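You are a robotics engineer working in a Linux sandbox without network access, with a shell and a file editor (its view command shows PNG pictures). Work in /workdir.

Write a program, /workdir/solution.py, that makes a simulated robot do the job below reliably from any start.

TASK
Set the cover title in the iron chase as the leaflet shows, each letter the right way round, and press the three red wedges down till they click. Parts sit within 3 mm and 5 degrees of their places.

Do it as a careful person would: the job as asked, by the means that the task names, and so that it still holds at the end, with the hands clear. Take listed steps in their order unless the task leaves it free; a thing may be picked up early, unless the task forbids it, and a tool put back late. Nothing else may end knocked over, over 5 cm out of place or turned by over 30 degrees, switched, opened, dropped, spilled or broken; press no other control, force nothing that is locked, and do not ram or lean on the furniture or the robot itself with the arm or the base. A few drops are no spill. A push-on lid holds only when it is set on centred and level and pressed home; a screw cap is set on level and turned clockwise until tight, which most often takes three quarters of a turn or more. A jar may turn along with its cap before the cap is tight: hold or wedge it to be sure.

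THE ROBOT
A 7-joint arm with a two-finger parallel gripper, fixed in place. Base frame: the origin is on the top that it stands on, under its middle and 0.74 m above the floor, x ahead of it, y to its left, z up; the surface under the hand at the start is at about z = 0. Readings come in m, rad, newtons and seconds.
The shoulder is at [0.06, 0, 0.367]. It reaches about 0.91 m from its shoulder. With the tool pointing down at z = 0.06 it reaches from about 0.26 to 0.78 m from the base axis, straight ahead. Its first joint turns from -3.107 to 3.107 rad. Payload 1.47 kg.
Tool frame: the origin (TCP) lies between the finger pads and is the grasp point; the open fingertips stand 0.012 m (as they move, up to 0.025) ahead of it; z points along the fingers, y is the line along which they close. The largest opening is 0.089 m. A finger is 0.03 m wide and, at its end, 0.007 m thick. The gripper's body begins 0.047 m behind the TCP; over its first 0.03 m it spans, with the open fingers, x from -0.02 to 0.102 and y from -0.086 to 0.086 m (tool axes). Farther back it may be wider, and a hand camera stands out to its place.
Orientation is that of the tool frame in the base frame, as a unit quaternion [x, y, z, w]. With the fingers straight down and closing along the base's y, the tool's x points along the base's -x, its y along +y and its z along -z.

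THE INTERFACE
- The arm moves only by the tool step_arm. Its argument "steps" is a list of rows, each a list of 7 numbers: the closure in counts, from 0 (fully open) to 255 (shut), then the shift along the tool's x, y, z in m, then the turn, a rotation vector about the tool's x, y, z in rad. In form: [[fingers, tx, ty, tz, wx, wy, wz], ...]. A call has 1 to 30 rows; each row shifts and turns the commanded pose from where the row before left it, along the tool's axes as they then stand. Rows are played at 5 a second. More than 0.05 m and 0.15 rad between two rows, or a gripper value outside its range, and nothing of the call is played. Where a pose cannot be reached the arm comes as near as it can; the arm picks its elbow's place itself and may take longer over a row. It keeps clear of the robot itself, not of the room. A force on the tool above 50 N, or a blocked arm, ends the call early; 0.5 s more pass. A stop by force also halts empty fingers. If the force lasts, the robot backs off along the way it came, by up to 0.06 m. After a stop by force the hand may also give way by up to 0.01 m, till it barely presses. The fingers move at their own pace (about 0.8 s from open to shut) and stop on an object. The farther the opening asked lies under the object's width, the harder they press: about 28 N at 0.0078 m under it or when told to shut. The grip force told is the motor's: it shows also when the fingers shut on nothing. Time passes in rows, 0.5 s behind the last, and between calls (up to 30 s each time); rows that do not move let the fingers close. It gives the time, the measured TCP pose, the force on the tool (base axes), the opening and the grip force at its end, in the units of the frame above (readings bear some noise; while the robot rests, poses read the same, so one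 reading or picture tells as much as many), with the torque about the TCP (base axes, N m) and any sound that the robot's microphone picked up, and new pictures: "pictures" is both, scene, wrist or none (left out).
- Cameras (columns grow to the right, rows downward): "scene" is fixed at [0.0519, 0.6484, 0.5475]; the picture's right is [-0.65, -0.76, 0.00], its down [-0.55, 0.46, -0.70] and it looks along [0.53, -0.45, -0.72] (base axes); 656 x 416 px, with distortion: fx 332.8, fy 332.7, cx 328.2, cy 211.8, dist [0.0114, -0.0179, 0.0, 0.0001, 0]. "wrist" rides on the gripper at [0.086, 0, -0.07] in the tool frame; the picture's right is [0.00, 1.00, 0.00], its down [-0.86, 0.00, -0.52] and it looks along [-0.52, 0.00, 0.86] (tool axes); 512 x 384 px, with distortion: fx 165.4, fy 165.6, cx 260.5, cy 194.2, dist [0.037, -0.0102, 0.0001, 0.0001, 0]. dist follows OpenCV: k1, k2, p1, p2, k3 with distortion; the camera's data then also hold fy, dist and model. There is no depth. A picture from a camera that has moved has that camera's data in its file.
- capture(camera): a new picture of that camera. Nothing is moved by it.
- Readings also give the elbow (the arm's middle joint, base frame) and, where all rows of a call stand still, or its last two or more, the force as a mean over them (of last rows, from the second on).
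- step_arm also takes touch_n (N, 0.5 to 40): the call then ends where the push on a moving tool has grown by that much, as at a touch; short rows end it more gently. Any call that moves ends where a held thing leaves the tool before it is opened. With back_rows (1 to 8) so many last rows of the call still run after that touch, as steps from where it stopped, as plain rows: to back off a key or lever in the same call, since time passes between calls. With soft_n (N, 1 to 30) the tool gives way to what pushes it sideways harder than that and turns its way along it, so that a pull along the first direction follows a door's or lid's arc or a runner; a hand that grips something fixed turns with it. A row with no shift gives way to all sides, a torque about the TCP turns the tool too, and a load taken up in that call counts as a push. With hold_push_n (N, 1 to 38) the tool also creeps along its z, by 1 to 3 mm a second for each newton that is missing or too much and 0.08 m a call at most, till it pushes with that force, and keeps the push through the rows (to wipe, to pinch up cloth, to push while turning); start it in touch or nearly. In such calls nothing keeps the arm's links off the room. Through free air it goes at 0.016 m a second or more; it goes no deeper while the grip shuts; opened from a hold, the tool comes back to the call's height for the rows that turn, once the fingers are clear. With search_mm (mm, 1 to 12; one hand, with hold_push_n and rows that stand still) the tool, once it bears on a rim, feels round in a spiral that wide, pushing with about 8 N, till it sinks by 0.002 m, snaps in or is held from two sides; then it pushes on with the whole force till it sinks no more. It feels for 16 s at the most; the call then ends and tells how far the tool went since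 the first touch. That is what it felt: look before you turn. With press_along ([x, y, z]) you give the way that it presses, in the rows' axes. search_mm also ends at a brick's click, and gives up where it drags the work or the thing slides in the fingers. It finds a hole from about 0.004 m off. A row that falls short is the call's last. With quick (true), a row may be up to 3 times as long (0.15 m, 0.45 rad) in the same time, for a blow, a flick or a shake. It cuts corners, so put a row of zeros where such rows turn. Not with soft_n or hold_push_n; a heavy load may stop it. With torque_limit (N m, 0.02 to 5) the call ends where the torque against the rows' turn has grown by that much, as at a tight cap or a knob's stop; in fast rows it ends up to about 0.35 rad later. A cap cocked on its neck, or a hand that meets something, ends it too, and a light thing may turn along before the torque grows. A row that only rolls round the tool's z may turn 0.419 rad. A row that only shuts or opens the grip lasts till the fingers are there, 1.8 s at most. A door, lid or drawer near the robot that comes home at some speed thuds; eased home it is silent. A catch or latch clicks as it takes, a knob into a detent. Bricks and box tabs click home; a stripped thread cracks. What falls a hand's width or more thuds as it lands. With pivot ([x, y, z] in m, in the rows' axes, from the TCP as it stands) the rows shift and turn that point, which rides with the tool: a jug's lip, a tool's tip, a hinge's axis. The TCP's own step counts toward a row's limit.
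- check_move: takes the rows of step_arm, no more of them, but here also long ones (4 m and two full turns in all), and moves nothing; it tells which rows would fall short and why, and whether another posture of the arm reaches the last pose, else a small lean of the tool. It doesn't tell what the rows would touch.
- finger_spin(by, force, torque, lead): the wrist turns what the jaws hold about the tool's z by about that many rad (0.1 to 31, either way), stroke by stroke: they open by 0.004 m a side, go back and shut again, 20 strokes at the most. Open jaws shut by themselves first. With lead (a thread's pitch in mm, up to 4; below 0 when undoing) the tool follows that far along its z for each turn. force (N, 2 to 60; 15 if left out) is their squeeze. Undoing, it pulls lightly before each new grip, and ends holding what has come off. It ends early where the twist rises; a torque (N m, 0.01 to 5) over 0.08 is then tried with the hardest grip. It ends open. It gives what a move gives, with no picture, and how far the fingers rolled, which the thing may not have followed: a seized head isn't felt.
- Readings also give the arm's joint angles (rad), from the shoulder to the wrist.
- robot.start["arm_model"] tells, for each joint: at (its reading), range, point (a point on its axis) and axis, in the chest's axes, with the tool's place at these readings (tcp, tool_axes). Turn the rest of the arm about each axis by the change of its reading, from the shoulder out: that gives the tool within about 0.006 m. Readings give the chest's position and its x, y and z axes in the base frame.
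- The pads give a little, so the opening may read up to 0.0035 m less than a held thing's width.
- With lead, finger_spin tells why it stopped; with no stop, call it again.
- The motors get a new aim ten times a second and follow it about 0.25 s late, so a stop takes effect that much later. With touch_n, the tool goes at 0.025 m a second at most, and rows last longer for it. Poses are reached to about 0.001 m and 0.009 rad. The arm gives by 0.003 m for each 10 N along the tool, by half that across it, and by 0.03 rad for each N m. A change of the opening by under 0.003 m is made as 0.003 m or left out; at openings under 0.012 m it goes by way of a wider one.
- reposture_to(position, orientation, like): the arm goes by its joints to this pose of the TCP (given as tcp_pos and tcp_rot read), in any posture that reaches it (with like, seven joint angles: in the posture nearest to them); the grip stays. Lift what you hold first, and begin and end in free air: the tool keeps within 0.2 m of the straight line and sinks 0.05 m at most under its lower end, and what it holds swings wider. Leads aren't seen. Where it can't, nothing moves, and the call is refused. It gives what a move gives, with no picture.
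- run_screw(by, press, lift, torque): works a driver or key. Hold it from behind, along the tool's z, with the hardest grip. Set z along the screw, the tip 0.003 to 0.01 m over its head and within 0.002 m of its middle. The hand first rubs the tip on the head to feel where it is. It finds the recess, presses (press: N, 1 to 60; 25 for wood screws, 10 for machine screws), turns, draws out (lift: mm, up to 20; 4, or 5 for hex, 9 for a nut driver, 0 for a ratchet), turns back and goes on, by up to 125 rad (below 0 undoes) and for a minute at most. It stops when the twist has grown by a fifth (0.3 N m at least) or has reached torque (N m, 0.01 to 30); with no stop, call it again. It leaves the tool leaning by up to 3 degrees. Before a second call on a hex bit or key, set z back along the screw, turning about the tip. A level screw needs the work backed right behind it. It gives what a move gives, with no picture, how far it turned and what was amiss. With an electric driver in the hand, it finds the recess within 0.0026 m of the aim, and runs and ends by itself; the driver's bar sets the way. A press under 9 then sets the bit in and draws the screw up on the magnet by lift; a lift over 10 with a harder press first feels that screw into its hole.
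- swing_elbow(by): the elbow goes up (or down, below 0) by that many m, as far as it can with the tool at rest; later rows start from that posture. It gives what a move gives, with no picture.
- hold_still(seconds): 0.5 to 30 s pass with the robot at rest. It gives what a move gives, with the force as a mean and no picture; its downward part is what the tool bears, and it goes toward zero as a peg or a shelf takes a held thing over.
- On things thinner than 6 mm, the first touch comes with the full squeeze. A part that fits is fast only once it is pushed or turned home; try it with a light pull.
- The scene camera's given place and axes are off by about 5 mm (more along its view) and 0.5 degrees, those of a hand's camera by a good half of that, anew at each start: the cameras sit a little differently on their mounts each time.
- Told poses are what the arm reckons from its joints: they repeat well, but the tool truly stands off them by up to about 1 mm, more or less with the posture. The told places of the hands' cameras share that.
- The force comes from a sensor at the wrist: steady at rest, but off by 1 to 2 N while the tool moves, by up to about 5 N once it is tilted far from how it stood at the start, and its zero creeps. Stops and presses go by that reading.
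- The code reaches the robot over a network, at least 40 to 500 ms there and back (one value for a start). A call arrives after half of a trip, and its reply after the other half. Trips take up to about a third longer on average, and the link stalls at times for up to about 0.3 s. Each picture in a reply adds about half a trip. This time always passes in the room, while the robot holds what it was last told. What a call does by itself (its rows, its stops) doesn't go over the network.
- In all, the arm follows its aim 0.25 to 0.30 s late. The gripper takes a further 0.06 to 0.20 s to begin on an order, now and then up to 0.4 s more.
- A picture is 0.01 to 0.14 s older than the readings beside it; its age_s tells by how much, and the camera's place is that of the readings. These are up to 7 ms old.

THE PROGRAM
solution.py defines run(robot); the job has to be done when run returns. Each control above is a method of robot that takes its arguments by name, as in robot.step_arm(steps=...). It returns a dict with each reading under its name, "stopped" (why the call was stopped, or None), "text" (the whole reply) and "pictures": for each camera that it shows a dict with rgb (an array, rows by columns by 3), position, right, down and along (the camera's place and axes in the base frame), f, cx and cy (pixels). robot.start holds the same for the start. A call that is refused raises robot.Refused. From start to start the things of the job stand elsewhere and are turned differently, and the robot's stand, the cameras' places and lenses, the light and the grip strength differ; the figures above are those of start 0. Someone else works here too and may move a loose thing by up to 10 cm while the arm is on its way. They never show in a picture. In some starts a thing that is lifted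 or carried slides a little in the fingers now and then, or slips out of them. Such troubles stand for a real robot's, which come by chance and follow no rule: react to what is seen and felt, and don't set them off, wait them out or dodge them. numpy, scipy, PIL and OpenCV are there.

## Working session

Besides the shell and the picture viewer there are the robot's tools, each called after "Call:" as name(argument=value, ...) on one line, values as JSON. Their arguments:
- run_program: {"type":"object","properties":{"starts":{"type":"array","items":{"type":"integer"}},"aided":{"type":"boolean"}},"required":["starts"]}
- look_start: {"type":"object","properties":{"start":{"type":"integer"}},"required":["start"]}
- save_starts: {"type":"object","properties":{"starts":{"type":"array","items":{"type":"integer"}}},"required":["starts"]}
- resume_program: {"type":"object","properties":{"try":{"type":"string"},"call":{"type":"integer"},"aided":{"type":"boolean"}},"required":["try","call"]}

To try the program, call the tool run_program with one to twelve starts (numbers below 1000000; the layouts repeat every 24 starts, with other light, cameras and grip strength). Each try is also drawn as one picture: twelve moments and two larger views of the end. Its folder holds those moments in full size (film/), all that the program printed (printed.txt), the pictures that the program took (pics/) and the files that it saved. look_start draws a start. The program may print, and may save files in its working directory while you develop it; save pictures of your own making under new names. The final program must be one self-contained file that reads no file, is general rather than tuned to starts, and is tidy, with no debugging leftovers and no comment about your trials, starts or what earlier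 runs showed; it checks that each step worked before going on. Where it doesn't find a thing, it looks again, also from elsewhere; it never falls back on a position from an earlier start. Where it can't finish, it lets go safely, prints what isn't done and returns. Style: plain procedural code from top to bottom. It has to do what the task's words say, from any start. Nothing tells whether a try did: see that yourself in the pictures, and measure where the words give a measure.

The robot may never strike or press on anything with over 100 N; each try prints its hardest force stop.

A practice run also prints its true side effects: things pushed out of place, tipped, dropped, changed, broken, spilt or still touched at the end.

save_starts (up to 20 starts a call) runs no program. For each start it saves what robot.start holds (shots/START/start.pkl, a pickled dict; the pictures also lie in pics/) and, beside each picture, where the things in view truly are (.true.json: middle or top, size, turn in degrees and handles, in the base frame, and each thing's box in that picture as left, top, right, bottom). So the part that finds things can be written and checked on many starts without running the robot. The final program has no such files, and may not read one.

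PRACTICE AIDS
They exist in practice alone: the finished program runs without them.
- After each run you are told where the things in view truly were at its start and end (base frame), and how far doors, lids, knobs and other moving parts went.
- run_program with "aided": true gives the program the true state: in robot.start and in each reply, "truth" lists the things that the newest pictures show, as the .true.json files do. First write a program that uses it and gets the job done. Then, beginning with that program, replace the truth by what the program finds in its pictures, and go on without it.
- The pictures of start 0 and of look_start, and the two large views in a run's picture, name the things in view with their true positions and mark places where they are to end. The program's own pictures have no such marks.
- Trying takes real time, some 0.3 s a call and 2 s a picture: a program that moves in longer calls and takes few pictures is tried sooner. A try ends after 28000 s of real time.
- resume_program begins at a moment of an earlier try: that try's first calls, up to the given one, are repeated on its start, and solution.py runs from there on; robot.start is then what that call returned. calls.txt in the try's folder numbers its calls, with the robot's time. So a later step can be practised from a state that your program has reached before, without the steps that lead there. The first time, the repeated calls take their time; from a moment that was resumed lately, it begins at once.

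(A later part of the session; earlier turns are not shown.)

```bash
cd /workdir && cat src/10_geometry.py src/20_arm.py src/25_shapes.py
```

```text
# ---------------------------------------------------------------- geometry

def turn(vector):
    return cv2.Rodrigues(np.asarray(vector, float))[0]


def turn_vector(matrix):
    return Rotation.from_matrix(matrix).as_rotvec()


def pose(position=(0, 0, 0), axes=np.eye(3)):
    frame = np.eye(4)
    frame[:3, :3], frame[:3, 3] = axes, position
    return frame


def flat(x, y, z, yaw=0.0):
    return pose((x, y, z), turn((0, 0, yaw)))


def inverse(frame):
    return pose(-frame[:3, :3].T @ frame[:3, 3], frame[:3, :3].T)


def carry(frame, points):
    return np.asarray(points, float) @ frame[:3, :3].T + frame[:3, 3]


def shifted(frame, vector):
    return pose(frame[:3, 3] + vector, frame[:3, :3])


def turned_about(frame, point, angle):
    return flat(*point, angle) @ shifted(frame, -point)


def wrap(angle):
    return (angle + np.pi) % (2 * np.pi) - np.pi


def yaw_of(vector):
    return np.arctan2(vector[1], vector[0])


def distance(a, b):
    return np.linalg.norm(a[:2, 3] - b[:2, 3])


def bearing(point):
    return yaw_of(point[:2] - SHOULDER)


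def radius(point):
    return np.linalg.norm(point[:2] - SHOULDER)


def tool_axes(heading, lean=(0, 0, 0)):
    """Fingers down and the camera's side towards the heading, then leant over."""
    return turn(lean) @ turn((0, 0, heading)) @ FINGERS_DOWN


def swing(source, target):
    """The shortest turn, as a vector, that brings one direction onto another."""
    axis = np.cross(source, target)
    sine = np.linalg.norm(axis)
    return axis * np.arctan2(sine, np.dot(source, target)) / max(sine, 1e-9)


def heading_and_lean(frame):
    lean = swing(-UP, frame[:3, 2])
    return yaw_of(turn(-lean) @ frame[:3, 0]), lean


def lattice(low, high, spacing):
    """Points on the faces of a box."""
    ticks = [np.linspace(a, b, int(np.ceil(abs(b - a) / spacing)) + 1) for a, b in zip(low, high)]
    points = np.stack(np.meshgrid(*ticks), -1).reshape(-1, 3)
    return points[(np.isclose(points, low) | np.isclose(points, high)).any(1)]


def gap_to_box(points, frame, size):
    """Signed distance of each point from a box."""
    over = np.abs(carry(inverse(frame), points)) - np.asarray(size) / 2
    return np.linalg.norm(np.maximum(over, 0), axis=-1) + np.minimum(over.max(-1), 0)


# ---------------------------------------------------------------- what the arm can reach

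def tip_length(opening):
    return np.interp(opening, *TIP_BY_OPENING)


def forward(model, angles):
    """The tool's pose, the joints' axes and a point on each of them."""
    axes, points, frame = [], [], pose(model.chest)
    for axis, point, change in zip(model.axis, model.point, angles - model.at):
        axes.append(frame[:3, :3] @ axis)
        points.append(carry(frame, point))
        spin = turn(axis * change)
        frame = frame @ pose(point - spin @ point, spin)
    return frame @ model.tool, np.array(axes), np.array(points)


def posture(model, goal, bend=3.12, twist=WRIST_TURN):
    """Joint angles that reach the pose with the elbow up and no more bend in it or twist in the wrist, or None."""
    position = goal[:3, 3]
    out = np.clip(radius(position - 0.25 * goal[:3, 2]), 0.2, 0.7)
    angles = np.array([bearing(position), 2.2 * out - 0.5, 0, 3.6 - 3.3 * out, 0, 0.7,
                       wrap(bearing(position) - heading_and_lean(goal)[0])])
    ease = np.array([1, 1, 0.15, 1, 1, 1, 1])
    for _ in range(25):
        frame, axes, points = forward(model, angles)
        error = np.r_[position - frame[:3, 3], 0.3 * turn_vector(goal[:3, :3] @ frame[:3, :3].T)]
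        if np.linalg.norm(error) < 0.5 * MM:
            roomy = 0.62 < angles[3] < bend and max(abs(angles[4]) + 0.6, abs(angles[6])) < twist and angles[5] > -0.5
            return angles if roomy else None
        jacobian = np.r_[np.cross(axes, frame[:3, 3] - points).T, 0.3 * axes.T] * ease
        step = ease * (jacobian.T @ np.linalg.solve(jacobian @ jacobian.T + 1e-4 * np.eye(6), error))
        angles = np.clip(angles + step / max(1, np.abs(step).max() / 0.4), *model.limits)
    return None


def finger_boxes(opening):
    """One finger from its tip to its root, as boxes in the tool's frame."""
    tip, inner, side = tip_length(opening), opening / 2, FINGER_WIDTH / 2
    return (((-side, inner, tip - 0.026), (side, inner + FINGER_THICKNESS, tip)),
            ((-0.009, inner, tip - 0.026), (0.009, inner + 0.013, tip - 0.0075)),
            ((-side, inner, tip - 0.05), (side, inner + 0.02, tip - 0.03)),
            ((-side, min(inner, 0.025), tip - 0.10), (side, inner + 0.042, tip - 0.055)))


@lru_cache(None)
def hand_points(opening):
    """Points on the fingertips and on the rest of the hand, in the tool's frame."""
    pieces = [lattice(*box, spacing) for box, spacing in zip(finger_boxes(opening), (0.004, 0.005, 0.01, 0.015))]
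    finger, links = np.concatenate(pieces[:2]), np.concatenate(pieces[2:])
    body = np.r_[lattice((-0.022, -0.055, -0.085), (0.022, 0.055, -0.042), 0.015),
                 lattice((-0.038, -0.045, -0.15), (0.06, 0.045, -0.085), 0.025),
                 lattice((-0.042, -0.042, -0.28), (0.042, 0.042, -0.15), 0.03),
                 lattice((0.06, -0.025, -0.11), (0.103, 0.025, -0.047), 0.012)]
    mirror = [1, -1, 1]
    return np.r_[finger, finger * mirror], np.r_[links, links * mirror, body]


def fixtures(job):
    """The robot's stand, the leaflet and the walls, as boxes."""
    sheet = job.leaflet @ pose(axes=turn((LEAFLET_SLOPE, 0, 0))) @ pose((0, LEAFLET[1] / 2, -0.03))
    return [(pose(middle), np.array(size)) for middle, size in STAND] + [(sheet, np.r_[LEAFLET, 0.06])] \
        + [(job.mat @ pose(middle), np.array(size)) for middle, size in WALLS]


def obstacles(job, left_out=None):
    """The mat, the chase and the parts that lie about, as boxes."""
    boxes = [(job.mat, MAT * (1, 1, 2))]
    if job.chase is not None:
        boxes += chase_walls(job) + [(shifted(job.chase, -BED[2] / 2 * UP), CHASE - BED[2] * UP)]
    return boxes + [box_of(thing) for thing in job.things if thing is not left_out and thing is not job.held]


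def room_round(points, margins, boxes):
    """The least distance of the points from the boxes, less their margins."""
    room = 0.02
    for frame, size in boxes:
        near = (np.abs(points - frame[:3, 3]) < np.abs(frame[:3, :3]) @ size / 2 + 0.025).all(1)
        if near.any():
            room = min(room, (gap_to_box(points[near], frame, size) - margins[near]).min())
    return room


def clearance(job, tool, opening, boxes=(), load=()):
    """Room round the hand and its load: the hand's body needs more of it than the fingertips."""
    fingers, body = hand_points(round(opening, 3))
    points = carry(tool, np.r_[np.reshape(load, (-1, 3)), fingers, body])
    margins = np.r_[np.zeros(len(points) - len(body)), np.full(len(body), 0.004)]
    return min((points[:, 2] - margins).min(), room_round(points, margins, boxes),
               room_round(points, margins + 0.002, fixtures(job)))


def load_of(job):
    """Points on the part in the hand, in the tool's frame."""
    if job.held is None:
        return ()
    return carry(inverse(job.hold), lattice(-size_of(job.held.kind) / 2, size_of(job.held.kind) / 2, 0.005))


# ---------------------------------------------------------------- moving

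def tool_pose(reply):
    return pose(reply["tcp_pos"], Rotation.from_quat(reply["tcp_rot"]).as_matrix())


def between(start, goal, step):
    """Poses on the straight way from start to goal."""
    shift, spin = goal[:3, 3] - start[:3, 3], turn_vector(goal[:3, :3] @ start[:3, :3].T)
    count = int(max(1, np.ceil(np.linalg.norm(shift) / step), np.ceil(np.linalg.norm(spin) / 0.1)))
    return [pose(start[:3, 3] + shift * t, turn(spin * t) @ start[:3, :3]) for t in np.arange(1, count + 1) / count]


def leg(goal, opening=None, step=0.045, rest=1):
    """A straight move, its longest row and the still rows behind it."""
    return Record(goal=goal, opening=opening, step=step, rest=rest)


def rows_for(job, legs):
    rows, poses, frame, opening = [], [], job.aim, job.opening
    for piece in legs:
        opening = opening if piece.opening is None else piece.opening
        for following in between(frame, piece.goal, piece.step) + [piece.goal] * piece.rest:
            change = inverse(frame) @ following
            closure = np.clip(255 * (1 - opening / WIDE), 0, 255)
            rows.append([float(v) for v in (closure, *change[:3, 3], *turn_vector(change[:3, :3]))])
            poses.append((following, opening))
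            frame = following
    return rows, poses


def take_reply(job, reply, aim):
    """Note a reply, and keep the commanded pose in step with the measured one."""
    job.reply, job.tool = reply, tool_pose(reply)
    job.clicks += "snap" in str(reply.get("heard")) or "click" in str(reply.get("heard"))
    if job.held is not None:
        job.held.frame = job.tool @ inverse(job.hold)
    error = job.tool[:3, 3] - aim[:3, 3]
    twist = turn_vector(job.tool[:3, :3] @ aim[:3, :3].T)
    if np.linalg.norm(reply["contact_force"]) > 4:
        job.aim = aim
    else:
        share = 1.0 if np.linalg.norm(error) > 1.5 * MM else 0.4
        lag = 1.0 if np.linalg.norm(twist) > 0.015 else 0.4
        job.aim = pose(aim[:3, 3] + share * error, turn(lag * twist) @ aim[:3, :3])


def move(job, legs, picture=False, touch=None, bear=None):
    """Play the legs. With touch, stop at that force and tell whether it came to that; with bear, press down with it."""
    rows, poses = rows_for(job, legs)
    guard = {} if touch is None else {"touch_n": touch}
    if bear is not None:
        guard.update(hold_push_n=bear, press_along=(-job.aim[2, :3]).tolist())
    for begin in range(0, len(rows), 30):
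        end = min(begin + 30, len(rows))
        wanted = "wrist" if picture and end == len(rows) else "none"
        reply = job.robot.step_arm(steps=rows[begin:end], pictures=wanted, **guard)
        aim, job.opening = poses[end - 1]
        short = "out of reach" in reply["text"]
        take_reply(job, reply, tool_pose(reply) if reply["stopped"] or short or bear else aim)
        if touch is not None and "force" in (reply["stopped"] or ""):
            return True
        if reply["stopped"] or short:
            raise Trouble(reply["stopped"] or "a pose is out of reach")
    return False


def set_fingers(job, opening, picture=False):
    row = [float(np.clip(255 * (1 - opening / WIDE), 0, 255)), 0, 0, 0, 0, 0, 0]
    reply = job.robot.step_arm(steps=[row] * (1 + (opening != job.opening)), pictures="wrist" if picture else "none")
    job.opening = opening
    take_reply(job, reply, tool_pose(reply) if reply["stopped"] else job.aim)


def roomier(job, frame, draw, lift):
    """The pose, lifted and drawn away from the robot's stand and the walls."""
    inward = carry(job.mat, [np.clip(carry(inverse(job.mat), frame[:3, 3])[0], -0.3, 0.3), 0, 0])
    inward[:2] += (inward[:2] - SHOULDER) * max(0, 0.33 / radius(inward) - 1)
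    way = (inward - frame[:3, 3]) * [1, 1, 0]
    return shifted(frame, way * min(1, draw / max(np.linalg.norm(way), MM)) + lift * UP)


def arc(start, goal):
    """Poses round the robot from start to goal; the wrist goes the way that its joint allows."""
    ends = [np.r_[bearing(frame[:3, 3]), radius(frame[:3, 3]), frame[2, 3], lean,
                  np.clip(wrap(bearing(frame[:3, 3]) - heading), -WRIST_TURN, WRIST_TURN)]
            for frame in (start, goal) for heading, lean in [heading_and_lean(frame)]]
    return [pose((*(SHOULDER + out * np.array([np.cos(angle), np.sin(angle)])), z), tool_axes(angle - wrist, lean))
            for angle, out, z, *lean, wrist in np.linspace(*ends, 5)]


def sweep_of(model, start, end):
    """The tool's poses as the joints go evenly from one posture to another."""
    count = int(np.linalg.norm((end - start) * (20, 20, 20, 16, 10, 10, 6))) + 3
    return [forward(model, angles)[0] for angles in np.linspace(start, end, count)]


def route(job, goal):
    """Stops, with their joint angles, by which the hand gets to the goal through free air; None if there are none."""
    boxes, load, opening = obstacles(job) + [(pose(), CLUTTER)], load_of(job), job.reply["opening"]
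    least = min(0.008, *(clearance(job, frame, opening, boxes, load) - 2 * MM for frame in (job.aim, goal)))

    def is_free(start, end):
        path = sweep_of(job.model, start, end)
        points = np.array([frame[:3, 3] for frame in path])
        return np.linalg.norm(points - np.linspace(points[0], points[-1], len(path)), axis=1).max() < 0.16 \
            and points[:, 2].min() > points[[0, -1], 2].min() - 0.035 \
            and all(clearance(job, frame, opening, boxes, load) > least for frame in path[1:-1])

    for draw, lift in ((0, 0.03), (0.06, 0.05), (0.06, 0), (0, 0.10), (0.12, 0.10), (0.06, 0.16)):
        frames = arc(*(roomier(job, frame, draw, lift) for frame in (job.aim, goal))) + [goal]
        ahead = [(frame, posture(job.model, frame, 3.15, 3.0)) for frame in frames]
        if ahead[-1][1] is None:
            raise Trouble("a pose is out of reach")
        ahead, stops = [stop for stop in ahead if stop[1] is not None], [(job.aim, np.array(job.reply["joint angles"]))]
        while ahead:
            index = next((i for i in range(len(ahead))[::-1] if is_free(stops[-1][1], ahead[i][1])), None)
            if index is None:
                break
            stops.append(ahead[index])
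            ahead = ahead[index + 1:]
        if not ahead:
            return stops[1:]
    return None


def travel(job, goal, opening=None, picture=False):
    """Go to a pose above the things on the bench. The arm goes by its joints, and so keeps its elbow up."""
    opening = job.opening if opening is None else opening
    if opening < job.opening:
        set_fingers(job, opening)
    stops = route(job, goal)
    for _ in range(3):
        if stops is None:
            move(job, [leg(roomier(job, job.aim, 0.04, 0.05), step=0.015)])
            stops = route(job, goal)
    if stops is None:
        raise Trouble("there is no free way for the hand")
    for frame, angles in stops:
        try:
            reply = job.robot.reposture_to(position=frame[:3, 3].tolist(), like=angles.tolist(),
                                           orientation=Rotation.from_matrix(frame[:3, :3]).as_quat().tolist())
        except job.robot.Refused:
            path = sweep_of(job.model, np.array(job.reply["joint angles"]), angles)
            move(job, [leg(passing, step=0.02, rest=0) for passing in path[1:-1]] + [leg(frame, step=0.02)])
            continue
        take_reply(job, reply, tool_pose(reply) if reply["stopped"] else frame)
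        if reply["stopped"]:
            raise Trouble(reply["stopped"])
    if picture or opening != job.opening:
        set_fingers(job, opening, picture)


def rise(job):
    """Straight up to where the hand and its load are over all things."""
    points = np.r_[np.reshape(load_of(job), (-1, 3)), hand_points(round(job.reply["opening"], 3))[0]]
    lack = 0.05 - carry(job.aim, points)[:, 2].min()
    if lack > MM:
        move(job, [leg(shifted(job.aim, lack * UP), step=0.008)])


def viewpoint(job, target, height, ahead, heading=None, firm=0.02):
    """A free pose whose camera is that high, with the target that far ahead of the fingers."""
    if heading is None:
        heading = heading_and_lean(job.aim)[0]
    outward = np.r_[(target[:2] - SHOULDER) / radius(target), 0]
    options = product(np.linspace(-np.pi, np.pi, 17)[1:], (0, 0.25, -0.25, -0.5), (0, -0.03, 0.03, -0.06, -0.1),
                      (0, 0.04, 0.08))
    for swerve, lean, slide, extra in sorted(options, key=lambda o: firm * abs(o[0]) + 0.15 * abs(o[1])
                                            + abs(o[2]) + 1.1 * o[3]):
        axes = tool_axes(heading + swerve, lean * np.cross(outward, UP))
        depth = (height + extra - target[2] + (axes @ ((ahead + slide, 0, 0) - CAMERA))[2]) / -axes[2, 2]
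        tool = pose(target - axes @ (ahead + slide, 0, depth), axes)
        lowest = carry(tool, np.concatenate(hand_points(WIDE)))[:, 2].min()
        if ahead + slide < 0.115 and lowest > 0.045 and clearance(job, tool, WIDE, obstacles(job)) > 0.01 \
                and posture(job.model, tool, bend=2.9) is not None:
            return tool
    raise Trouble("no place to look from")


# ---------------------------------------------------------------- shapes

def stretch(start, end, faces, spacing, inked=False):
    """Points along an edge, each with the edge's direction and the normals of the faces beside it."""
    start, end = np.asarray(start, float), np.asarray(end, float)
    length = np.linalg.norm(end - start)
    count = int(max(1, round(length / spacing)))
    return [(start + (end - start) * (i + 0.5) / count, (end - start) / length, faces, inked) for i in range(count)]


def solid_edges(corners, spacing):
    hull = ConvexHull(corners)
    edges = []
    for facet, others in enumerate(hull.neighbors):
        for other in others[others > facet]:
            faces = hull.equations[[facet, other], :3]
            if faces[0] @ faces[1] < 0.9:
                ends = hull.points[np.intersect1d(hull.simplices[facet], hull.simplices[other])]
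                edges += stretch(*ends, faces, spacing)
    return edges


def corners_of(size):
    return lattice(-np.asarray(size) / 2, np.asarray(size) / 2, 1)


def form_from(edges):
    points, along, faces, inked = map(np.array, zip(*edges))
    return Record(points=points, along=along, faces=faces.transpose(1, 0, 2), inked=inked)


def sides_of(polygon):
    return zip(polygon, np.roll(polygon, -1, axis=0))


def size_of(kind):
    if kind in LETTERS:
        return MM * np.array([LETTERS[kind][0], BLOCK_LENGTH, BLOCK_HEIGHT])
    if kind in BARS or kind in WEDGES:
        return MM * np.array({**BARS, **WEDGES}[kind])
    return {"chase": CHASE, "mat": MAT, "leaflet": np.r_[LEAFLET, 0.002]}[kind]


def glyph_of(kind):
    return [MM * np.array([point.split(",") for point in outline.split()], float)
            for outline in LETTERS[kind][1].split("|")]


@lru_cache(None)
def hull_of(kind):
    """A thing's corners; a wedge narrows towards its foot."""
    corners = corners_of(size_of(kind))
    if kind not in WEDGES:
        return corners
    top, foot = corners[corners[:, 2] > 0], corners[corners[:, 2] < 0]
    return np.r_[top, top - WEDGE_SHOULDER * UP, foot - np.sign(foot) * (*WEDGE_TAPER, 0)]


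@lru_cache(None)
def form_of(kind, spacing):
    """The edges that a thing of this kind shows."""
    size = size_of(kind)
    corners, edges = hull_of(kind).copy(), []
    top = corners[:, 2] > 0
    if kind in LETTERS:
        corners[top, 2] -= RELIEF
        for start, end in (side for outline in glyph_of(kind) for side in sides_of(outline)):
            outward = np.cross(np.r_[end - start, 0], UP) / np.linalg.norm(end - start)
            for height, wall in ((size[2] / 2, -outward), (size[2] / 2 - RELIEF, outward)):
                edges += stretch((*start, height), (*end, height), (UP, wall), 0.8 * spacing, inked=True)
    elif kind == "chase":
        for start, end in sides_of(np.array([(-1, -1), (1, -1), (1, 1), (-1, 1)]) * BED[:2] / 2):
            inward = np.r_[-(start + end) / np.linalg.norm(start + end), 0]
            for height, face in ((size[2] / 2, UP), (size[2] / 2 - BED[2], inward)):
                edges += stretch((*start, height), (*end, height), (face, face), spacing)
    elif kind in ("mat", "leaflet"):
        for start, end in sides_of(corners[top][[0, 1, 3, 2]]):
            edges += stretch(start, end, (UP, UP), spacing)
        return form_from(edges)
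    return form_from(edges + solid_edges(corners, spacing))


def likenesses(kind):
    """The turns after which a part looks and fits as before."""
    turns = [np.eye(3)]
    if kind not in LETTERS or kind in SAME_WHEN_TURNED:
        turns.append(np.diag([-1.0, -1.0, 1.0]))
    if kind in BARS:
        turns += [np.diag([1.0, -1.0, -1.0]), np.diag([-1.0, 1.0, -1.0])]
    return turns


def ways_to_lie(kind):
    """The turns that lay an upright part on its other faces, the likeliest first."""
    end = side = np.pi / 2
    if kind in WEDGES:
        end, side = np.arctan2(size_of(kind)[2] - WEDGE_SHOULDER, WEDGE_TAPER)
    turns = [(side, 0, 0), (0, end, 0)]
    if kind not in BARS:
        turns += [(np.pi, 0, 0)]
    if len(likenesses(kind)) == 1:
        turns += [(-side, 0, 0), (0, -end, 0)]
    return [turn(vector) for vector in turns]


@lru_cache(None)
def ups_of(kind):
    """The directions in a part that point up when it rests on one of its faces."""
    ups = [(axes @ same)[2] for axes in [np.eye(3)] + ways_to_lie(kind) for same in likenesses(kind)]
    return np.unique(np.round(ups, 9) + 0.0, axis=0)


def up_of(kind, axes):
    """The one of those directions that points most nearly up."""
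    return max(ups_of(kind), key=lambda up: axes[2] @ up)


def height_of(kind, axes):
    """How far the middle of a part lies above its lowest corner."""
    return -(hull_of(kind) @ axes[2]).min()
```

```bash
cd /workdir && cat src/35_find.py; cat dev/dbg.py dev/exp7.py dev/drop.py dev/build.py dev/ed.py dev/sum.sh dev/lg.sh
```

```text
# ---------------------------------------------------------------- finding the bench

def outline_filter(size, yaw, cell, rim):
    """A filter that weighs the inside of a turned rectangle against a rim round it."""
    half = int((np.linalg.norm(size[:2]) / 2 + rim) / cell) + 1
    ticks = np.arange(-half, half + 1) * cell
    over = (np.abs(np.stack(np.meshgrid(ticks, ticks), -1) @ turn((0, 0, yaw))[:2, :2]) - size[:2] / 2).max(-1)
    inside, around = over < 0, (over > 0.3 * rim) & (over < rim)
    return np.float32(inside / inside.sum() - around / around.sum())


def level_prior(z):
    """For a thing that lies flat with its middle at that height."""
    return lambda frame: (np.r_[0, 0, z - frame[2, 3], swing(frame[:3, 2], UP)], np.diag([1e3, 1e3, 1e10, 1e9, 1e9, 1]))


def find_mat(views):
    """The mat is warmer in colour than the table; its y axis points away from the robot."""
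    cell = 0.005
    xs, ys = np.meshgrid(np.arange(-0.5, 1.1, cell), np.arange(-1.0, 1.1, cell))
    grid = np.stack([xs, ys, np.full_like(xs, MAT[2])], -1)
    warming = 0
    for view in views:
        places = pixels(view, grid)
        free = cv2.erode(sample(view.free, places), np.ones((5, 5))) > 0.9
        warming = warming + 4 * slope(blurred(sample(view.chroma.sum(-1), places), 1.0)) * free
    best = (-np.inf, None)
    for yaw in np.radians(np.arange(0, 180, 1.5)):
        score = 0
        for normal, (depth, length) in ((np.exp(1j * yaw), MAT[:2] / 2), (1j * np.exp(1j * yaw), MAT[1::-1] / 2)):
            kernel = np.zeros((201, 201), np.float32)
            for side in (1, -1):
                line = (side * depth + 1j * np.arange(-length, length, cell)) * normal / cell + (100.5 + 100.5j)
                kernel[line.imag.astype(int), line.real.astype(int)] = -side
            step = np.float32(np.clip((warming * normal.conj()).real, -0.4, 0.4))
            score = score + cv2.filter2D(step, -1, kernel, borderType=cv2.BORDER_CONSTANT)
        if score.max() > best[0]:
            best = (score.max(), flat(xs.flat[score.argmax()], ys.flat[score.argmax()], 0, yaw))
    mat = best[1]
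    return mat if mat[:2, 1] @ (mat[:2, 3] - SHOULDER) > 0 else mat @ flat(0, 0, 0, np.pi)


def refit_mat(job, views):
    slab = fit(views, form_of("mat", 0.01), shifted(job.mat, MAT[2] / 2 * UP), level_prior(MAT[2] / 2),
               fixtures(job), spreads=(10, 8, 5, 3, 2, 1))
    job.mat = flat(*slab[:2, 3], 0, yaw_of(slab[:3, 0]))


def find_leaflet(job, views):
    """The leaflet leans back behind the mat; job.leaflet is the middle of its foot."""
    board = pose(axes=turn((LEAFLET_SLOPE, 0, 0))) @ pose((0, LEAFLET[1] / 2, 0))
    frames = np.array([job.mat @ flat(slide, LEAFLET_FOOT, 0, yaw) @ board
                       for slide in (-0.06, -0.03, 0, 0.03, 0.06) for yaw in np.radians(np.arange(-3, 3.1, 1))])
    job.leaflet = search(views, form_of("leaflet", 0.015), frames, 0.018, 0.002)[0][1] @ inverse(board)


# ---------------------------------------------------------------- finding the things on it

def within(frame, size, point):
    return (np.abs(carry(inverse(frame), point)[..., :2]) < size[:2] / 2).all(-1)


def floor_height(job):
    return job.chase[2, 3] + CHASE[2] / 2 - BED[2]


def chase_walls(job):
    """The walls and ribs of the chase, as boxes."""
    wall, middle = (CHASE[0] - BED[0]) / 2, (CHASE + BED) / 4
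    boxes = [((side * middle[0], 0, 0), (wall, *CHASE[1:])) for side in (1, -1)]
    boxes += [((0, side * middle[1], 0), (CHASE[0], wall, CHASE[2])) for side in (1, -1)]
    boxes += [((x, y, 0), (*(RIB if y < -0.05 else RIB[::-1]), CHASE[2])) for x, y in RIBS]
    return [(job.chase @ pose(place), np.array(size)) for place, size in boxes]


def ground(job, point):
    """The height of what a part would stand on there."""
    if job.chase is not None and within(job.chase, CHASE, point):
        return floor_height(job) + (0 if within(job.chase, BED, point) else BED[2])
    return MAT[2] if within(job.mat, MAT, point) else 0.0


def tilt_of(kind, frame):
    """The turn that would lay the part flat."""
    return swing(frame[:3, :3] @ up_of(kind, frame[:3, :3]), UP)


def settled(job, kind, frame):
    """The pose in which a part comes to rest if it is let go in that one."""
    level = turn(tilt_of(kind, frame)) @ frame[:3, :3]
    return pose((*frame[:2, 3], ground(job, frame[:3, 3]) + height_of(kind, level)), level)


def resting_prior(job, kind, guess, firm):
    """If firm, the part lies flat on the ground. Else it has the guess's tilt and height, unless seen far from them."""
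    def prior(frame):
        if firm:
            rise = ground(job, frame[:3, 3]) + height_of(kind, frame[:3, :3]) - frame[2, 3]
            return np.r_[0, 0, rise, tilt_of(kind, frame)], np.diag([1e4, 1e4, 2e7, 1e6, 1e6, 10])
        tilt, rise = swing(frame[:3, :3] @ guess[2, :3], UP), guess[2, 3] - frame[2, 3]
        level, low = 4 / (0.05 ** 2 + tilt @ tilt), 4 / (0.002 ** 2 + rise ** 2)
        return np.r_[0, 0, rise, tilt], np.diag([1e4, 1e4, low, level, level, 10])
    return prior


def lies_flat(job, kind, frame):
    rise = frame[2, 3] - height_of(kind, frame[:3, :3]) - ground(job, frame[:3, 3])
    return np.linalg.norm(tilt_of(kind, frame)) < 0.02 and abs(rise) < 1.5 * MM


def is_sunk(job, kind, frame):
    """Whether a part in that pose would reach into the mat."""
    core = size_of(kind) / 2 - (WEDGE_TAPER.max() if kind in WEDGES else MM)
    points = carry(frame, lattice(-core, core, 0.005))
    return (within(job.mat, MAT - 0.005, points) & (points[:, 2] < MAT[2] - 0.003)).any()


def resting_poses(job, kind, spot, axes, yaws):
    """Ways for a part to rest at the spot: flat on the ground or, at the mat's edge, across it."""
    flats = [turn((0, 0, yaw)) @ axes for yaw in yaws]
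    options = [(turned, ground(job, spot)) for turned in flats]
    local = carry(inverse(job.mat), spot)
    for side in (0, 1):
        outward = np.sign(local[side]) * job.mat[:3, side]
        beyond = abs(local[side]) - MAT[side] / 2
        for turned in flats:
            extent = np.abs(outward @ turned) @ size_of(kind) / 2
            if -0.012 < beyond < extent + 0.012:
                tilt = min(0.4, MAT[2] / (extent + np.clip(beyond, 0.3 * extent, extent)))
                options += [(turn(tilt * np.cross(UP, outward)) @ turned, 0.0), (turned, MAT[2] - ground(job, spot))]
    return np.array([pose((*spot[:2], base + height_of(kind, turned)), turned) for turned, base in options])


def fallen_poses(job, kind, spot, axes, yaws):
    """Ways for a part to rest on the chase or on the parts in it: flat on top of them, or leaning against them."""
    steep = 0.35 * BLOCK_LENGTH * MM / size_of(kind).max()
    options = [(np.eye(3), level) for level in (0.0, 0.0135, 0.021)]
    options += [(turn(steep * times * job.chase[:3, side]), 0.0) for times in (-2, -1, 1, 2) for side in (0, 1)]
    turns = [(tilt @ turn((0, 0, yaw)) @ axes, floor_height(job) + level) for tilt, level in options for yaw in yaws]
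    return np.array([pose((*spot[:2], base + height_of(kind, turned)), turned) for turned, base in turns])


def sharpness(view, point):
    """Pixels for each square millimetre of the bench at that point."""
    middle, ahead, aside = pixels(view, point + MM * np.array([(0, 0, 0), (1, 0, 0), (0, 1, 0)]))
    return abs(((ahead - middle) * np.conj(aside - middle)).imag)


def views_on(job, views, point, count):
    """The views that show the point best."""
    ring = point + corners_of((0.03, 0.03, 0.01))
    worth = [sharpness(view, point) * (sample(view.free, pixels(view, ring))
                                       * ~hidden(ring, eye_of(view)[:3, 3], fixtures(job))).mean() ** 2
             for view in views]
    return [views[i] for i in np.argsort(worth)[::-1][:count] if worth[i] > max(0.06, 0.1 * max(worth))]


def cue_maps(job, views, middle, size):
    """The bench from above: redness and yellowness as against the mat's, and where corners are."""
    xs, ys = np.meshgrid(*(np.arange(-half, half, CELL) for half in np.asarray(size) / 2))
    grid = carry(pose((*middle[:2], 0.02), job.mat[:3, :3]), np.stack([xs, ys, 0 * xs], -1))
    total, weight = np.zeros(xs.shape + (3,), np.float32), np.zeros(xs.shape, np.float32)
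    for view in views:
        places, eye = pixels(view, grid), eye_of(view)[:3, 3]
        free = sample(view.free, places) > 0.9
        free[free] = ~hidden(eye + (grid[free] - eye) * eye[2] / (eye[2] - 0.02), eye, fixtures(job))
        edges = sample(view.edges, places) * free
        edges *= np.abs(edges) ** 3
        corners = blurred(np.abs(edges), 3.5) - np.abs(blurred(edges, 3.5))
        share = np.float32(free * (eye[2] - 0.02) ** 2 / np.linalg.norm(grid - eye, axis=-1) ** 4)
        total += share[..., None] * np.dstack([sample(view.chroma, places) - job.tint, corners])
        weight += share
    red, yellow, corners = cv2.split(total / (weight[..., None] + 1))
    return Record(grid=grid, red=red, yellow=yellow, corners=corners, weight=weight)


def tint_of(job, views):
    """The mat's colour, which the other colours are measured against."""
    points = carry(job.mat, list(product(np.linspace(-0.42, 0.42, 40), np.linspace(-0.14, 0.14, 14), [MAT[2]])))
    colours = [sample(view.chroma, places)[sample(view.free, places) > 0.9]
               for view in views for places in [pixels(view, points)]]
    return np.median(np.concatenate(colours), axis=0)


def hue_of(job, views, kind, frame, boxes):
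    """A part's redness and yellowness."""
    core = carry(frame, lattice(-0.35 * size_of(kind), 0.35 * size_of(kind), 0.004))
    colours = [[job.tint]]
    for view in views:
        places = pixels(view, core)
        shown = (sample(view.free, places) > 0.9) & ~hidden(core, eye_of(view)[:3, 3], boxes)
        colours.append(sample(view.chroma, places)[shown])
    return np.median(np.concatenate(colours), axis=0) - job.tint


def peaks(maps, cue, size, least):
    """Spots and turns at which a rectangle of that size stands out in the cue, the clearest first."""
    yaws = np.arange(0, np.pi, 0.01 / max(size)) if size[0] != size[1] else [0.0]
    filters = [outline_filter(np.array(size), yaw, CELL, 0.012) for yaw in yaws]
    scores = np.array([cv2.filter2D(np.float32(cue), -1, kernel) for kernel in filters])
    best = scores.max(0)
    rows, columns = np.nonzero((best == cv2.dilate(best, np.ones((9, 9)))) & (best > least))
    across = yaw_of(maps.grid[0, 1] - maps.grid[0, 0])
    return [(maps.grid[row, column], across + yaws[scores[:, row, column].argmax()])
            for row, column in sorted(zip(rows, columns), key=lambda cell: -best[cell])]


def find_chase(job, views):
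    """The chase is a grey rectangle, and its red ribs tell which way round it lies."""
    maps = cue_maps(job, views, job.mat[:3, 3], MAT[:2] + 0.2)
    grey = np.clip(-maps.yellow, 0, 0.2) * within(job.mat, MAT, maps.grid)
    spot, yaw = peaks(maps, grey, CHASE[:2], 0.0)[0]
    frames = np.array([flat(*spot[:2], CHASE_LEVEL, yaw + quarter + swerve)
                       for quarter in (0, np.pi / 2) for swerve in np.arange(-0.3, 0.31, 0.03)])
    views = views_on(job, views, spot, 4)
    frame = search(views, form_of("chase", 0.008), frames, 0.045, 0.003)[0][1]
    frame = fit(views, form_of("chase", 0.004), frame, level_prior(CHASE_LEVEL), spreads=(3, 2, 1.2))
    ribs = np.c_[RIBS, np.zeros(len(RIBS))]
    return max((frame, frame @ flat(0, 0, 0, np.pi)),
               key=lambda option: sum(sample(blurred(view.chroma[..., 0], 2), pixels(view, carry(option, ribs))).sum()
                                      for view in views))


def box_of(thing):
    return thing.frame, size_of(thing.kind)


def appraise(job, views, kind, frame, others, loose=False):
    """Fit a part of that kind from that pose, and weigh the evidence for it."""
    form = form_of(kind, 0.003 if kind in BARS else 0.002)
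    boxes = [box_of(thing) for thing in others if distance(thing.frame, frame) < 0.16] + fixtures(job)[:1]
    if distance(job.chase, frame) < 0.2:
        boxes += chase_walls(job)
    firm = lies_flat(job, kind, frame) and not loose
    frame = fit(views, form, frame, resting_prior(job, kind, frame, firm), boxes, spreads=(1.5, 1.0, 0.7, 0.5))
    match, seen = support(views, form, frame, boxes)
    read, odds = legibility(views, kind, frame) if kind in LETTERS else (0.0, 1.0)
    hue, ranges = hue_of(job, views, kind, frame, boxes), np.array(HUES.get(kind, HUES["block"]))
    off_colour = np.abs(hue - np.clip(hue, *ranges.T)).max()
    merit = (match - 0.3) * seen * odds * (1 if firm else 0.9) * (0.9 if kind in SPARE and read < 0.5 else 1)
    real = match > (0.36 if read > LEGIBLE else 0.45) and seen > 12 and off_colour < 0.15 \
        and not is_sunk(job, kind, frame)
    return Record(kind=kind, frame=frame, match=match, read=read, odds=odds, off_colour=off_colour, merit=merit,
                  real=real, examined=False)


def candidates(job, views, options, spot, yaws, reach, others, poses=resting_poses):
    """The parts that could explain the spot, out of the options (kind and way of lying); the best first."""
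    trials = []
    for kind, axes in options:
        frames = poses(job, kind, spot, axes, yaws)
        form = form_of(kind, 0.007 if kind in BARS else 0.004)
        trials += [(score, kind, frame) for score, frame in search(views[:3], form, frames, reach, 0.002)[:3]]
    trials.sort(key=lambda trial: -trial[0])
    found = [appraise(job, views, kind, frame, others) for _, kind, frame in trials[:8]]
    found.sort(key=lambda thing: -thing.merit)
    found += [appraise(job, views, thing.kind, thing.frame, others, loose=True) for thing in found[:2]]
    return sorted((thing for thing in found if thing.real), key=lambda thing: -thing.merit)


def recognise(job, views, options, spot, yaws, reach, poses=resting_poses):
    """The best of the candidates that has its kind's colour and is none of the known parts, or None."""
    return next((thing for thing in candidates(job, views, options, spot, yaws, reach, job.things, poses)
                 if thing.off_colour == 0 and thing.match > 0.5
                 and not any(overlap(thing, other) for other in job.things)), None)


def overlap(thing, other):
    core = size_of(thing.kind) / 2 - 0.003
    return gap_to_box(carry(thing.frame, lattice(-core, core, 0.006)), *box_of(other)).min() < -MM


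def lying(kinds):
    return [(kind, axes) for kind in kinds for axes in ways_to_lie(kind)[:1 if kind in BARS else None]]


def upright(kinds):
    return [(kind, np.eye(3)) for kind in kinds]


def unaccounted(job, kinds):
    """Those of the kinds of which a part has not been found."""
    return [kind for kind in kinds if sum(thing.kind == kind for thing in job.things) < STOCK.count(kind)]


def scan(job, views, middle, size, thorough=True):
    """Add the parts in that patch of the bench that are not known yet; if thorough, also blocks that can't be read."""
    maps = cue_maps(job, views, middle, size)

    def free(points, berth):
        room = np.full(points.shape[:-1], 1.0)
        for frame, sides in [box_of(thing) for thing in job.things] + chase_walls(job):
            room = np.minimum(room, gap_to_box(points * (1, 1, 0) + frame[2, 3] * UP, frame, sides))
        return room > berth

    def try_spots(cue, footprint, least, options, legible=-1.0):
        for spot, yaw in peaks(maps, cue, footprint, least):
            kinds = [kind for kind, _ in options()]
            near = views_on(job, views, spot, 4)
            if kinds and near and free(spot, 0.003 if kinds[0] not in LETTERS else 0.008):
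                yaws = yaw + np.arange(-0.08, 0.09, 0.04) if kinds[0] in BARS else np.arange(0, 2 * np.pi, np.pi / 12)
                thing = recognise(job, near, options(), spot, yaws, 0.01)
                if thing and thing.read > legible:
                    job.things.append(thing)

    def any_way(kinds):
        return lambda: upright(kinds) + lying(kinds) if unaccounted(job, kinds) else []

    try_spots(np.clip(maps.red - maps.yellow - 0.45, 0, 0.3), (0.034, 0.019), 0.12, any_way(WEDGES))
    try_spots(np.clip(maps.yellow - maps.red - 0.15, 0, 0.2), (0.098, 0.016), 0.05, any_way(["side bar"]))
    try_spots(np.clip(maps.red, 0, 0.25), (0.129, 0.014), 0.06, any_way(["long bar", "thin strip"]))
    wooden = maps.corners * (maps.yellow > -0.2)
    try_spots(wooden, (0.022, 0.022), 0.03, lambda: upright(LETTERS) if unaccounted(job, LETTERS) else [], LEGIBLE)
    if thorough and unaccounted(job, LETTERS):
        try_spots(wooden * free(maps.grid, 0.006), (0.022, 0.022), 0.02,
                  lambda: upright(unaccounted(job, LETTERS)) + lying(unaccounted(job, LETTERS)))


def scan_chase(job, views, middle, reach):
    """Add the missing parts that have fallen on the chase, within that reach of the middle."""
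    ticks = np.arange(-round(reach / 0.025), round(reach / 0.025) + 1) * 0.025
    spots = middle + np.array(list(product(ticks, ticks, [0])))
    for kind in unaccounted(job, dict.fromkeys(slot.kind for slot in job.slots)):
        yaws = np.arange(0, 2 * np.pi / min(len(likenesses(kind)), 2), 0.008 / size_of(kind).max())
        options = upright([kind]) + lying([kind])
        found = [recognise(job, views_on(job, views, spot, 4), options, spot, yaws, 0.012, fallen_poses)
                 for spot in spots[within(job.chase, CHASE + 0.05, spots)]]
        job.things += sorted(filter(None, found), key=lambda thing: thing.merit)[-1:]
import pickle, time, traceback, copy
_LOG = open('log.txt', 'w', buffering=1); _J = [None]; _CALLS = []; _SNAP = {}; _T0 = time.time(); _DEPTH = [0]
np.set_printoptions(precision=1, suppress=True, linewidth=200, floatmode='fixed')
def _log(*a):
    j = _J[0]
    _LOG.write('%4d %6.1f %s%s\n' % (len(_CALLS), j.reply['time_s'] if j else 0, ' ' * _DEPTH[0], ' '.join(str(x) for x in a)))
class _Robot:
    def __init__(s, r): s.r = r; s.start = r.start; s.Refused = r.Refused
    def __getattr__(s, n):
        f = getattr(s.r, n)
        def g(**k):
            try: out = f(**k)
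            except s.Refused as e:
                _log('  ! REFUSED', n, str(e)[:260].replace('\n', ' '), 'from', np.round(_J[0].reply['joint angles'], 2).tolist(), 'like', np.round(k.get('like', []), 2).tolist(), np.round(k.get('position', []), 3).tolist()); raise
            slim = {**out, 'pictures': {c: {a: b for a, b in p.items() if a != 'rgb'} for c, p in out.get('pictures', {}).items()}}
            _CALLS.append((n, k, slim))
            if out.get('stopped') or out.get('heard') or 'out of reach' in out['text']:
                extra = [l for l in out['text'].split('\n') if 'out of reach' in l]
                _log('  !', n, (out.get('stopped') or '')[:90], out.get('heard') or '', np.array(out['contact_force']), *extra)
            if n not in ("step_arm", "reposture_to", "capture"): _log('  .', n, np.round(out['joint angles'], 2).tolist())
            return out
        return g
def _desc(x):
    if isinstance(x, Record) and hasattr(x, 'kind'):
        return '<%s>' % x.kind if not hasattr(x, 'frame') else '[%s %s%s m%.2f r%.2f]' % (x.kind, x.frame[:3, 3] * 1e3, ' up%s' % x.frame[2, :3] if x.frame[2, 2] < 0.99 else '', getattr(x, 'match', 0), getattr(x, 'read', 0))
    return ''
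def _wrap(name, after=None, before=None, quiet=False):
    f = globals()[name]
    def g(*a, **k):
        if not quiet: _log(name, *[d for d in map(_desc, a) if d])
        b = before(*a, **k) if before else None
        _DEPTH[0] += 1
        try: out = f(*a, **k)
        except Trouble as e:
            if not getattr(e, 'seen', 0): e.seen = 1; _log('TROUBLE in', name, ':', e); _TR.append(str(e))
            raise
        except Exception as e:
            if not getattr(e, 'seen', 0): e.seen = 1; _log('TROUBLE BUG in', name, traceback.format_exc()); _TR.append(str(e))
            raise
        finally: _DEPTH[0] -= 1
        if after: after(out, b, *a, **k)
        return out
    globals()[name] = g
_TR = []
def _snap(job, *a):
    _SNAP[len(_CALLS)] = pickle.dumps(Record(**{k: v for k, v in vars(job).items() if k not in ('robot', 'reply')}).__dict__)
def _rel(a, b):
    d = inverse(a) @ b; return '%s %s' % (d[:3, 3] * 1e3, np.degrees(turn_vector(d[:3, :3])))
def _ang(j, t, s): return np.degrees(np.linalg.norm(miss_of(j, t, s)[1]))
def _state(job):
    return ' '.join('%s%s' % (s.kind[:2], np.r_[miss_of(job, t, s)[0][:2] * 1e3, _ang(job, t, s)]) for s in job.slots for t in [part_in(job, s)] if t)
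def _slotlog(out, b, job, slot):
    t = part_in(job, slot)
    _log('  -> miss', *((miss_of(job, t, slot)[0] * 1e3, '%.1f deg' % _ang(job, t, slot)) if t else ('NONE',)), 'things', len(job.things))
for _n in ('survey_again', 'look_round', 'identify', 'stage', 'set_in', 'put_down', 'press', 'recover', 'free_hand', 'inspect', 'check_form', 'push'): _wrap(_n)
for _n in ('pick', 'travel', 'check_hold'): _wrap(_n, quiet=True)
_wrap('forget')
_wrap('set_down_here')
_wrap('read_form', quiet=True, after=lambda o, b, j, v: _log('form', ' '.join('%s%s' % (s.kind[:2], (np.r_[miss_of(j, part_in(j, s), s)[0][:2] * 1e3, _ang(j, part_in(j, s), s)] if part_in(j, s) else 'OUT') if g else 'UNSEEN') for s, g in o if not g or not part_in(j, s) or np.linalg.norm(miss_of(j, part_in(j, s), s)[0]) > 0.0015 or len(v) > 2), '(%d)' % len(o)))
_wrap('advance', before=_snap)
_wrap('press', before=_snap, quiet=True)
_wrap('survey', after=lambda o, b, job: _log('mount', _rel(np.eye(4), job.mount), 'missing', unaccounted(job, STOCK), len(job.things)))
_wrap('scan', quiet=True, before=lambda job, *a, **k: (len(job.things), unaccounted(job, STOCK)), after=lambda o, b, job, *a, **k: _log('scan for', b[1] if b[0] else '', 'found', *[_desc(t) for t in job.things[b[0]:] if b[0]]))
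_wrap('refresh', quiet=True, before=lambda j, v, t: t.frame, after=lambda o, b, j, v, t: _log('refresh', _rel(b, t.frame)))
_wrap('measure_hold', quiet=True, before=lambda j, v: j.held.frame, after=lambda o, b, j, v: _log('in hand', (j.held.frame[:3, 3] - b[:3, 3]) @ j.tool[:3, :3] * 1e3, np.degrees(turn_vector(j.held.frame[:3, :3] @ b[:3, :3].T) @ j.tool[:3, :3])))
_wrap('follow_chase', quiet=True, before=lambda j, v: j.chase, after=lambda o, b, j, v: _log('chase', _rel(b, j.chase), 'match %.2f' % chase_match(j, v, j.chase)[1]))
_wrap('take', quiet=True, after=lambda o, b, j, t, g: _log('took: opening %.1f width %.1f q %s' % (j.reply['opening'] * 1e3, g.width * 1e3, np.array(j.reply['joint angles']))))
_wrap('lower', quiet=True, after=lambda o, b, j, g: _log('lowered: off', (j.tool[:3, 3] - g[:3, 3]) @ j.chase[:3, :3] * 1e3, np.degrees(turn_vector(j.tool[:3, :3] @ g[:3, :3].T)), 'q', np.array(j.reply['joint angles'])))
_wrap('slide', before=lambda j, t, w, a=0: _log('  by', w @ j.chase[:3, :3] * 1e3, '%.0f deg' % np.degrees(a)))
_wrap('scan_chase', quiet=True, before=lambda job, *a: (len(job.things), time.process_time(), unaccounted(job, STOCK)), after=lambda o, b, job, *a: b[2] and _log('scan_chase for', b[2], '%.0fs found' % (time.process_time() - b[1]), *[_desc(t) for t in job.things[b[0]:]]))
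_wrap('bring_home', quiet=True, after=lambda o, b, j, t, s, w: _log('  pushed to', miss_of(j, t, s)[0] * 1e3, 'force', np.array(_CALLS[-2][2]['contact_force']) @ j.chase[:3, :3]))
_wrap('look_at_slot', quiet=True, after=_slotlog)
_begin, _run, _survey = begin, run, survey
def begin(robot):
    job = _J[0] = _begin(robot)
    return job
RESUME = None
def survey(job):
    if RESUME is None: return _survey(job)
    state = pickle.loads(pickle.load(open('/workdir/runs/%s/dbg.pkl' % RESUME[0], 'rb'))['snap'][RESUME[1]])
    state.pop('model'); vars(job).update(state)
    for s in job.slots: s.tries = 0
    for s, n in zip(job.slots, job.slots[1:] + [Record(begun=False)]): s.hemmed = n.begun and s.kind not in WEDGES
    for s in job.slots: s.pushes = tuple(LEFTWARDS if p[0] else UPWARDS for p in s.pushes)
def run(robot):
    try: _run(_Robot(robot))
    except Exception: _log(traceback.format_exc()); print(traceback.format_exc()[-700:])
    finally:
        job = _J[0]
        if job.chase is not None: _log('END', _state(job), [s.clicked for s in job.slots[-3:]])
        print('cpu %.0f mem %d' % (time.process_time(), __import__('resource').getrusage(0).ru_maxrss / 1e3), 'real %.0f s, sim %.0f s, troubles %d' % (time.time() - _T0, job.reply['time_s'], len(_TR)))
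        pickle.dump({'calls': _CALLS, 'snap': _SNAP}, open('dbg.pkl', 'wb'))
RESUME=('039_start200', 461)
_survey7 = survey
def survey(job):
    _survey7(job)
    sb = [s for s in job.slots if s.kind == 'side bar'][0]
    job.things.append(Record(kind='side bar', frame=job.chase @ shifted(sb.place, (0.005, 0.002, 0)), read=0, examined=False))
    job.doubt = (job.chase @ sb.place)[:3, 3]
    recover(job)
# practice only: open the fingers on purpose over chosen places, to exercise the recovery code
_travel0, _DROPPED, _RNG = travel, set(), [None]
def travel(job, goal, opening=None, picture=False):
    if _RNG[0] is None: _RNG[0] = np.random.default_rng(int(abs(job.robot.start['pictures']['scene']['position'][0]) * 1e6))
    rng = _RNG[0]
    i = next((i for i, s in enumerate(job.slots) if not is_set(job, s)), None) if job.held is not None else None
    if i is not None and i not in _DROPPED and distance(goal, job.chase) < 0.13:
        _DROPPED.add(i)
        if rng.random() < DROP_RATE:
            u = 1.0 if rng.random() < OVER_CHASE else rng.uniform(0, 0.5)
            p = job.aim[:3, 3] * (1 - u) + goal[:3, 3] * u + rng.normal(0, 0.02, 3); p[2] = max(0.095, goal[2, 3])
            tilt = rng.uniform(0, 0.4) * np.cross(UP, turn((0, 0, bearing(p)))[:, 0]) + rng.normal(0, 0.15, 3)
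            there = pose(p, turn(tilt) @ (goal if u > 0.5 else job.aim)[:3, :3])
            if posture(job.model, there) is not None and clearance(job, there, 0.05, obstacles(job), load_of(job)) > 0.01:
                _travel0(job, there)
                _log('DROP', _desc(job.held), 'over chase' if u == 1 else '')
                set_fingers(job, job.reply['opening'] + 0.012); set_fingers(job, 0.0)
                raise Trouble('let fall on purpose')
    return _travel0(job, goal, opening, picture)
DROP_RATE, OVER_CHASE = 0.25, 0.7
import glob,sys
def source(): return ''.join(open(f).read() for f in sorted(glob.glob('/workdir/src/*.py')))
if __name__=='__main__':
    s=source()
    for extra in sys.argv[1:]: s+='\n\n'+open(f'/workdir/dev/{extra}.py').read()
    compile(s,'solution.py','exec');open('/workdir/solution.py','w').write(s);print(len(s.splitlines()),'lines')
def sub(f,a,b,n=1):
    s=open('/workdir/src/'+f).read();assert s.count(a)>=1,(f,a);open('/workdir/src/'+f,'w').write(s.replace(a,b) if n==0 else s.replace(a,b,n))
def cut(f,a,b,new):
    s=open('/workdir/src/'+f).read();i=s.index(a);j=s.index(b,i) if b else len(s);open('/workdir/src/'+f,'w').write(s[:i]+new+s[j:])
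#!/bin/bash
# dev/sum.sh RUNPREFIX : troubles of each try
for d in /workdir/runs/$1*; do b=$(basename $d); echo "== $b: $(head -c 300 $d/printed.txt | tr '\n' ' ')"; /workdir/dev/lg.sh $b | grep -E "TROUBLE|forget|found \[|reach|blocked|Error|UNSEEN|OUT|missing \['|left the" | sed 's/TROUBLE in/T/' | cut -c1-${3:-120} | head -${2:-8}; done
#!/bin/bash
# dev/lg.sh RUN [from] [to] : compact log
sed 's/step_arm stopped in row \([0-9]*\): the force on the tool changed by as much as was asked; the commanded po/touch r\1/; s/  */ /g' /workdir/runs/$1*/log.txt | grep -v '\. reposture_to' | awk -v a=${2:-0} -v b=${3:-99999} '$1>=a && $1<=b' | cut -c1-190
```

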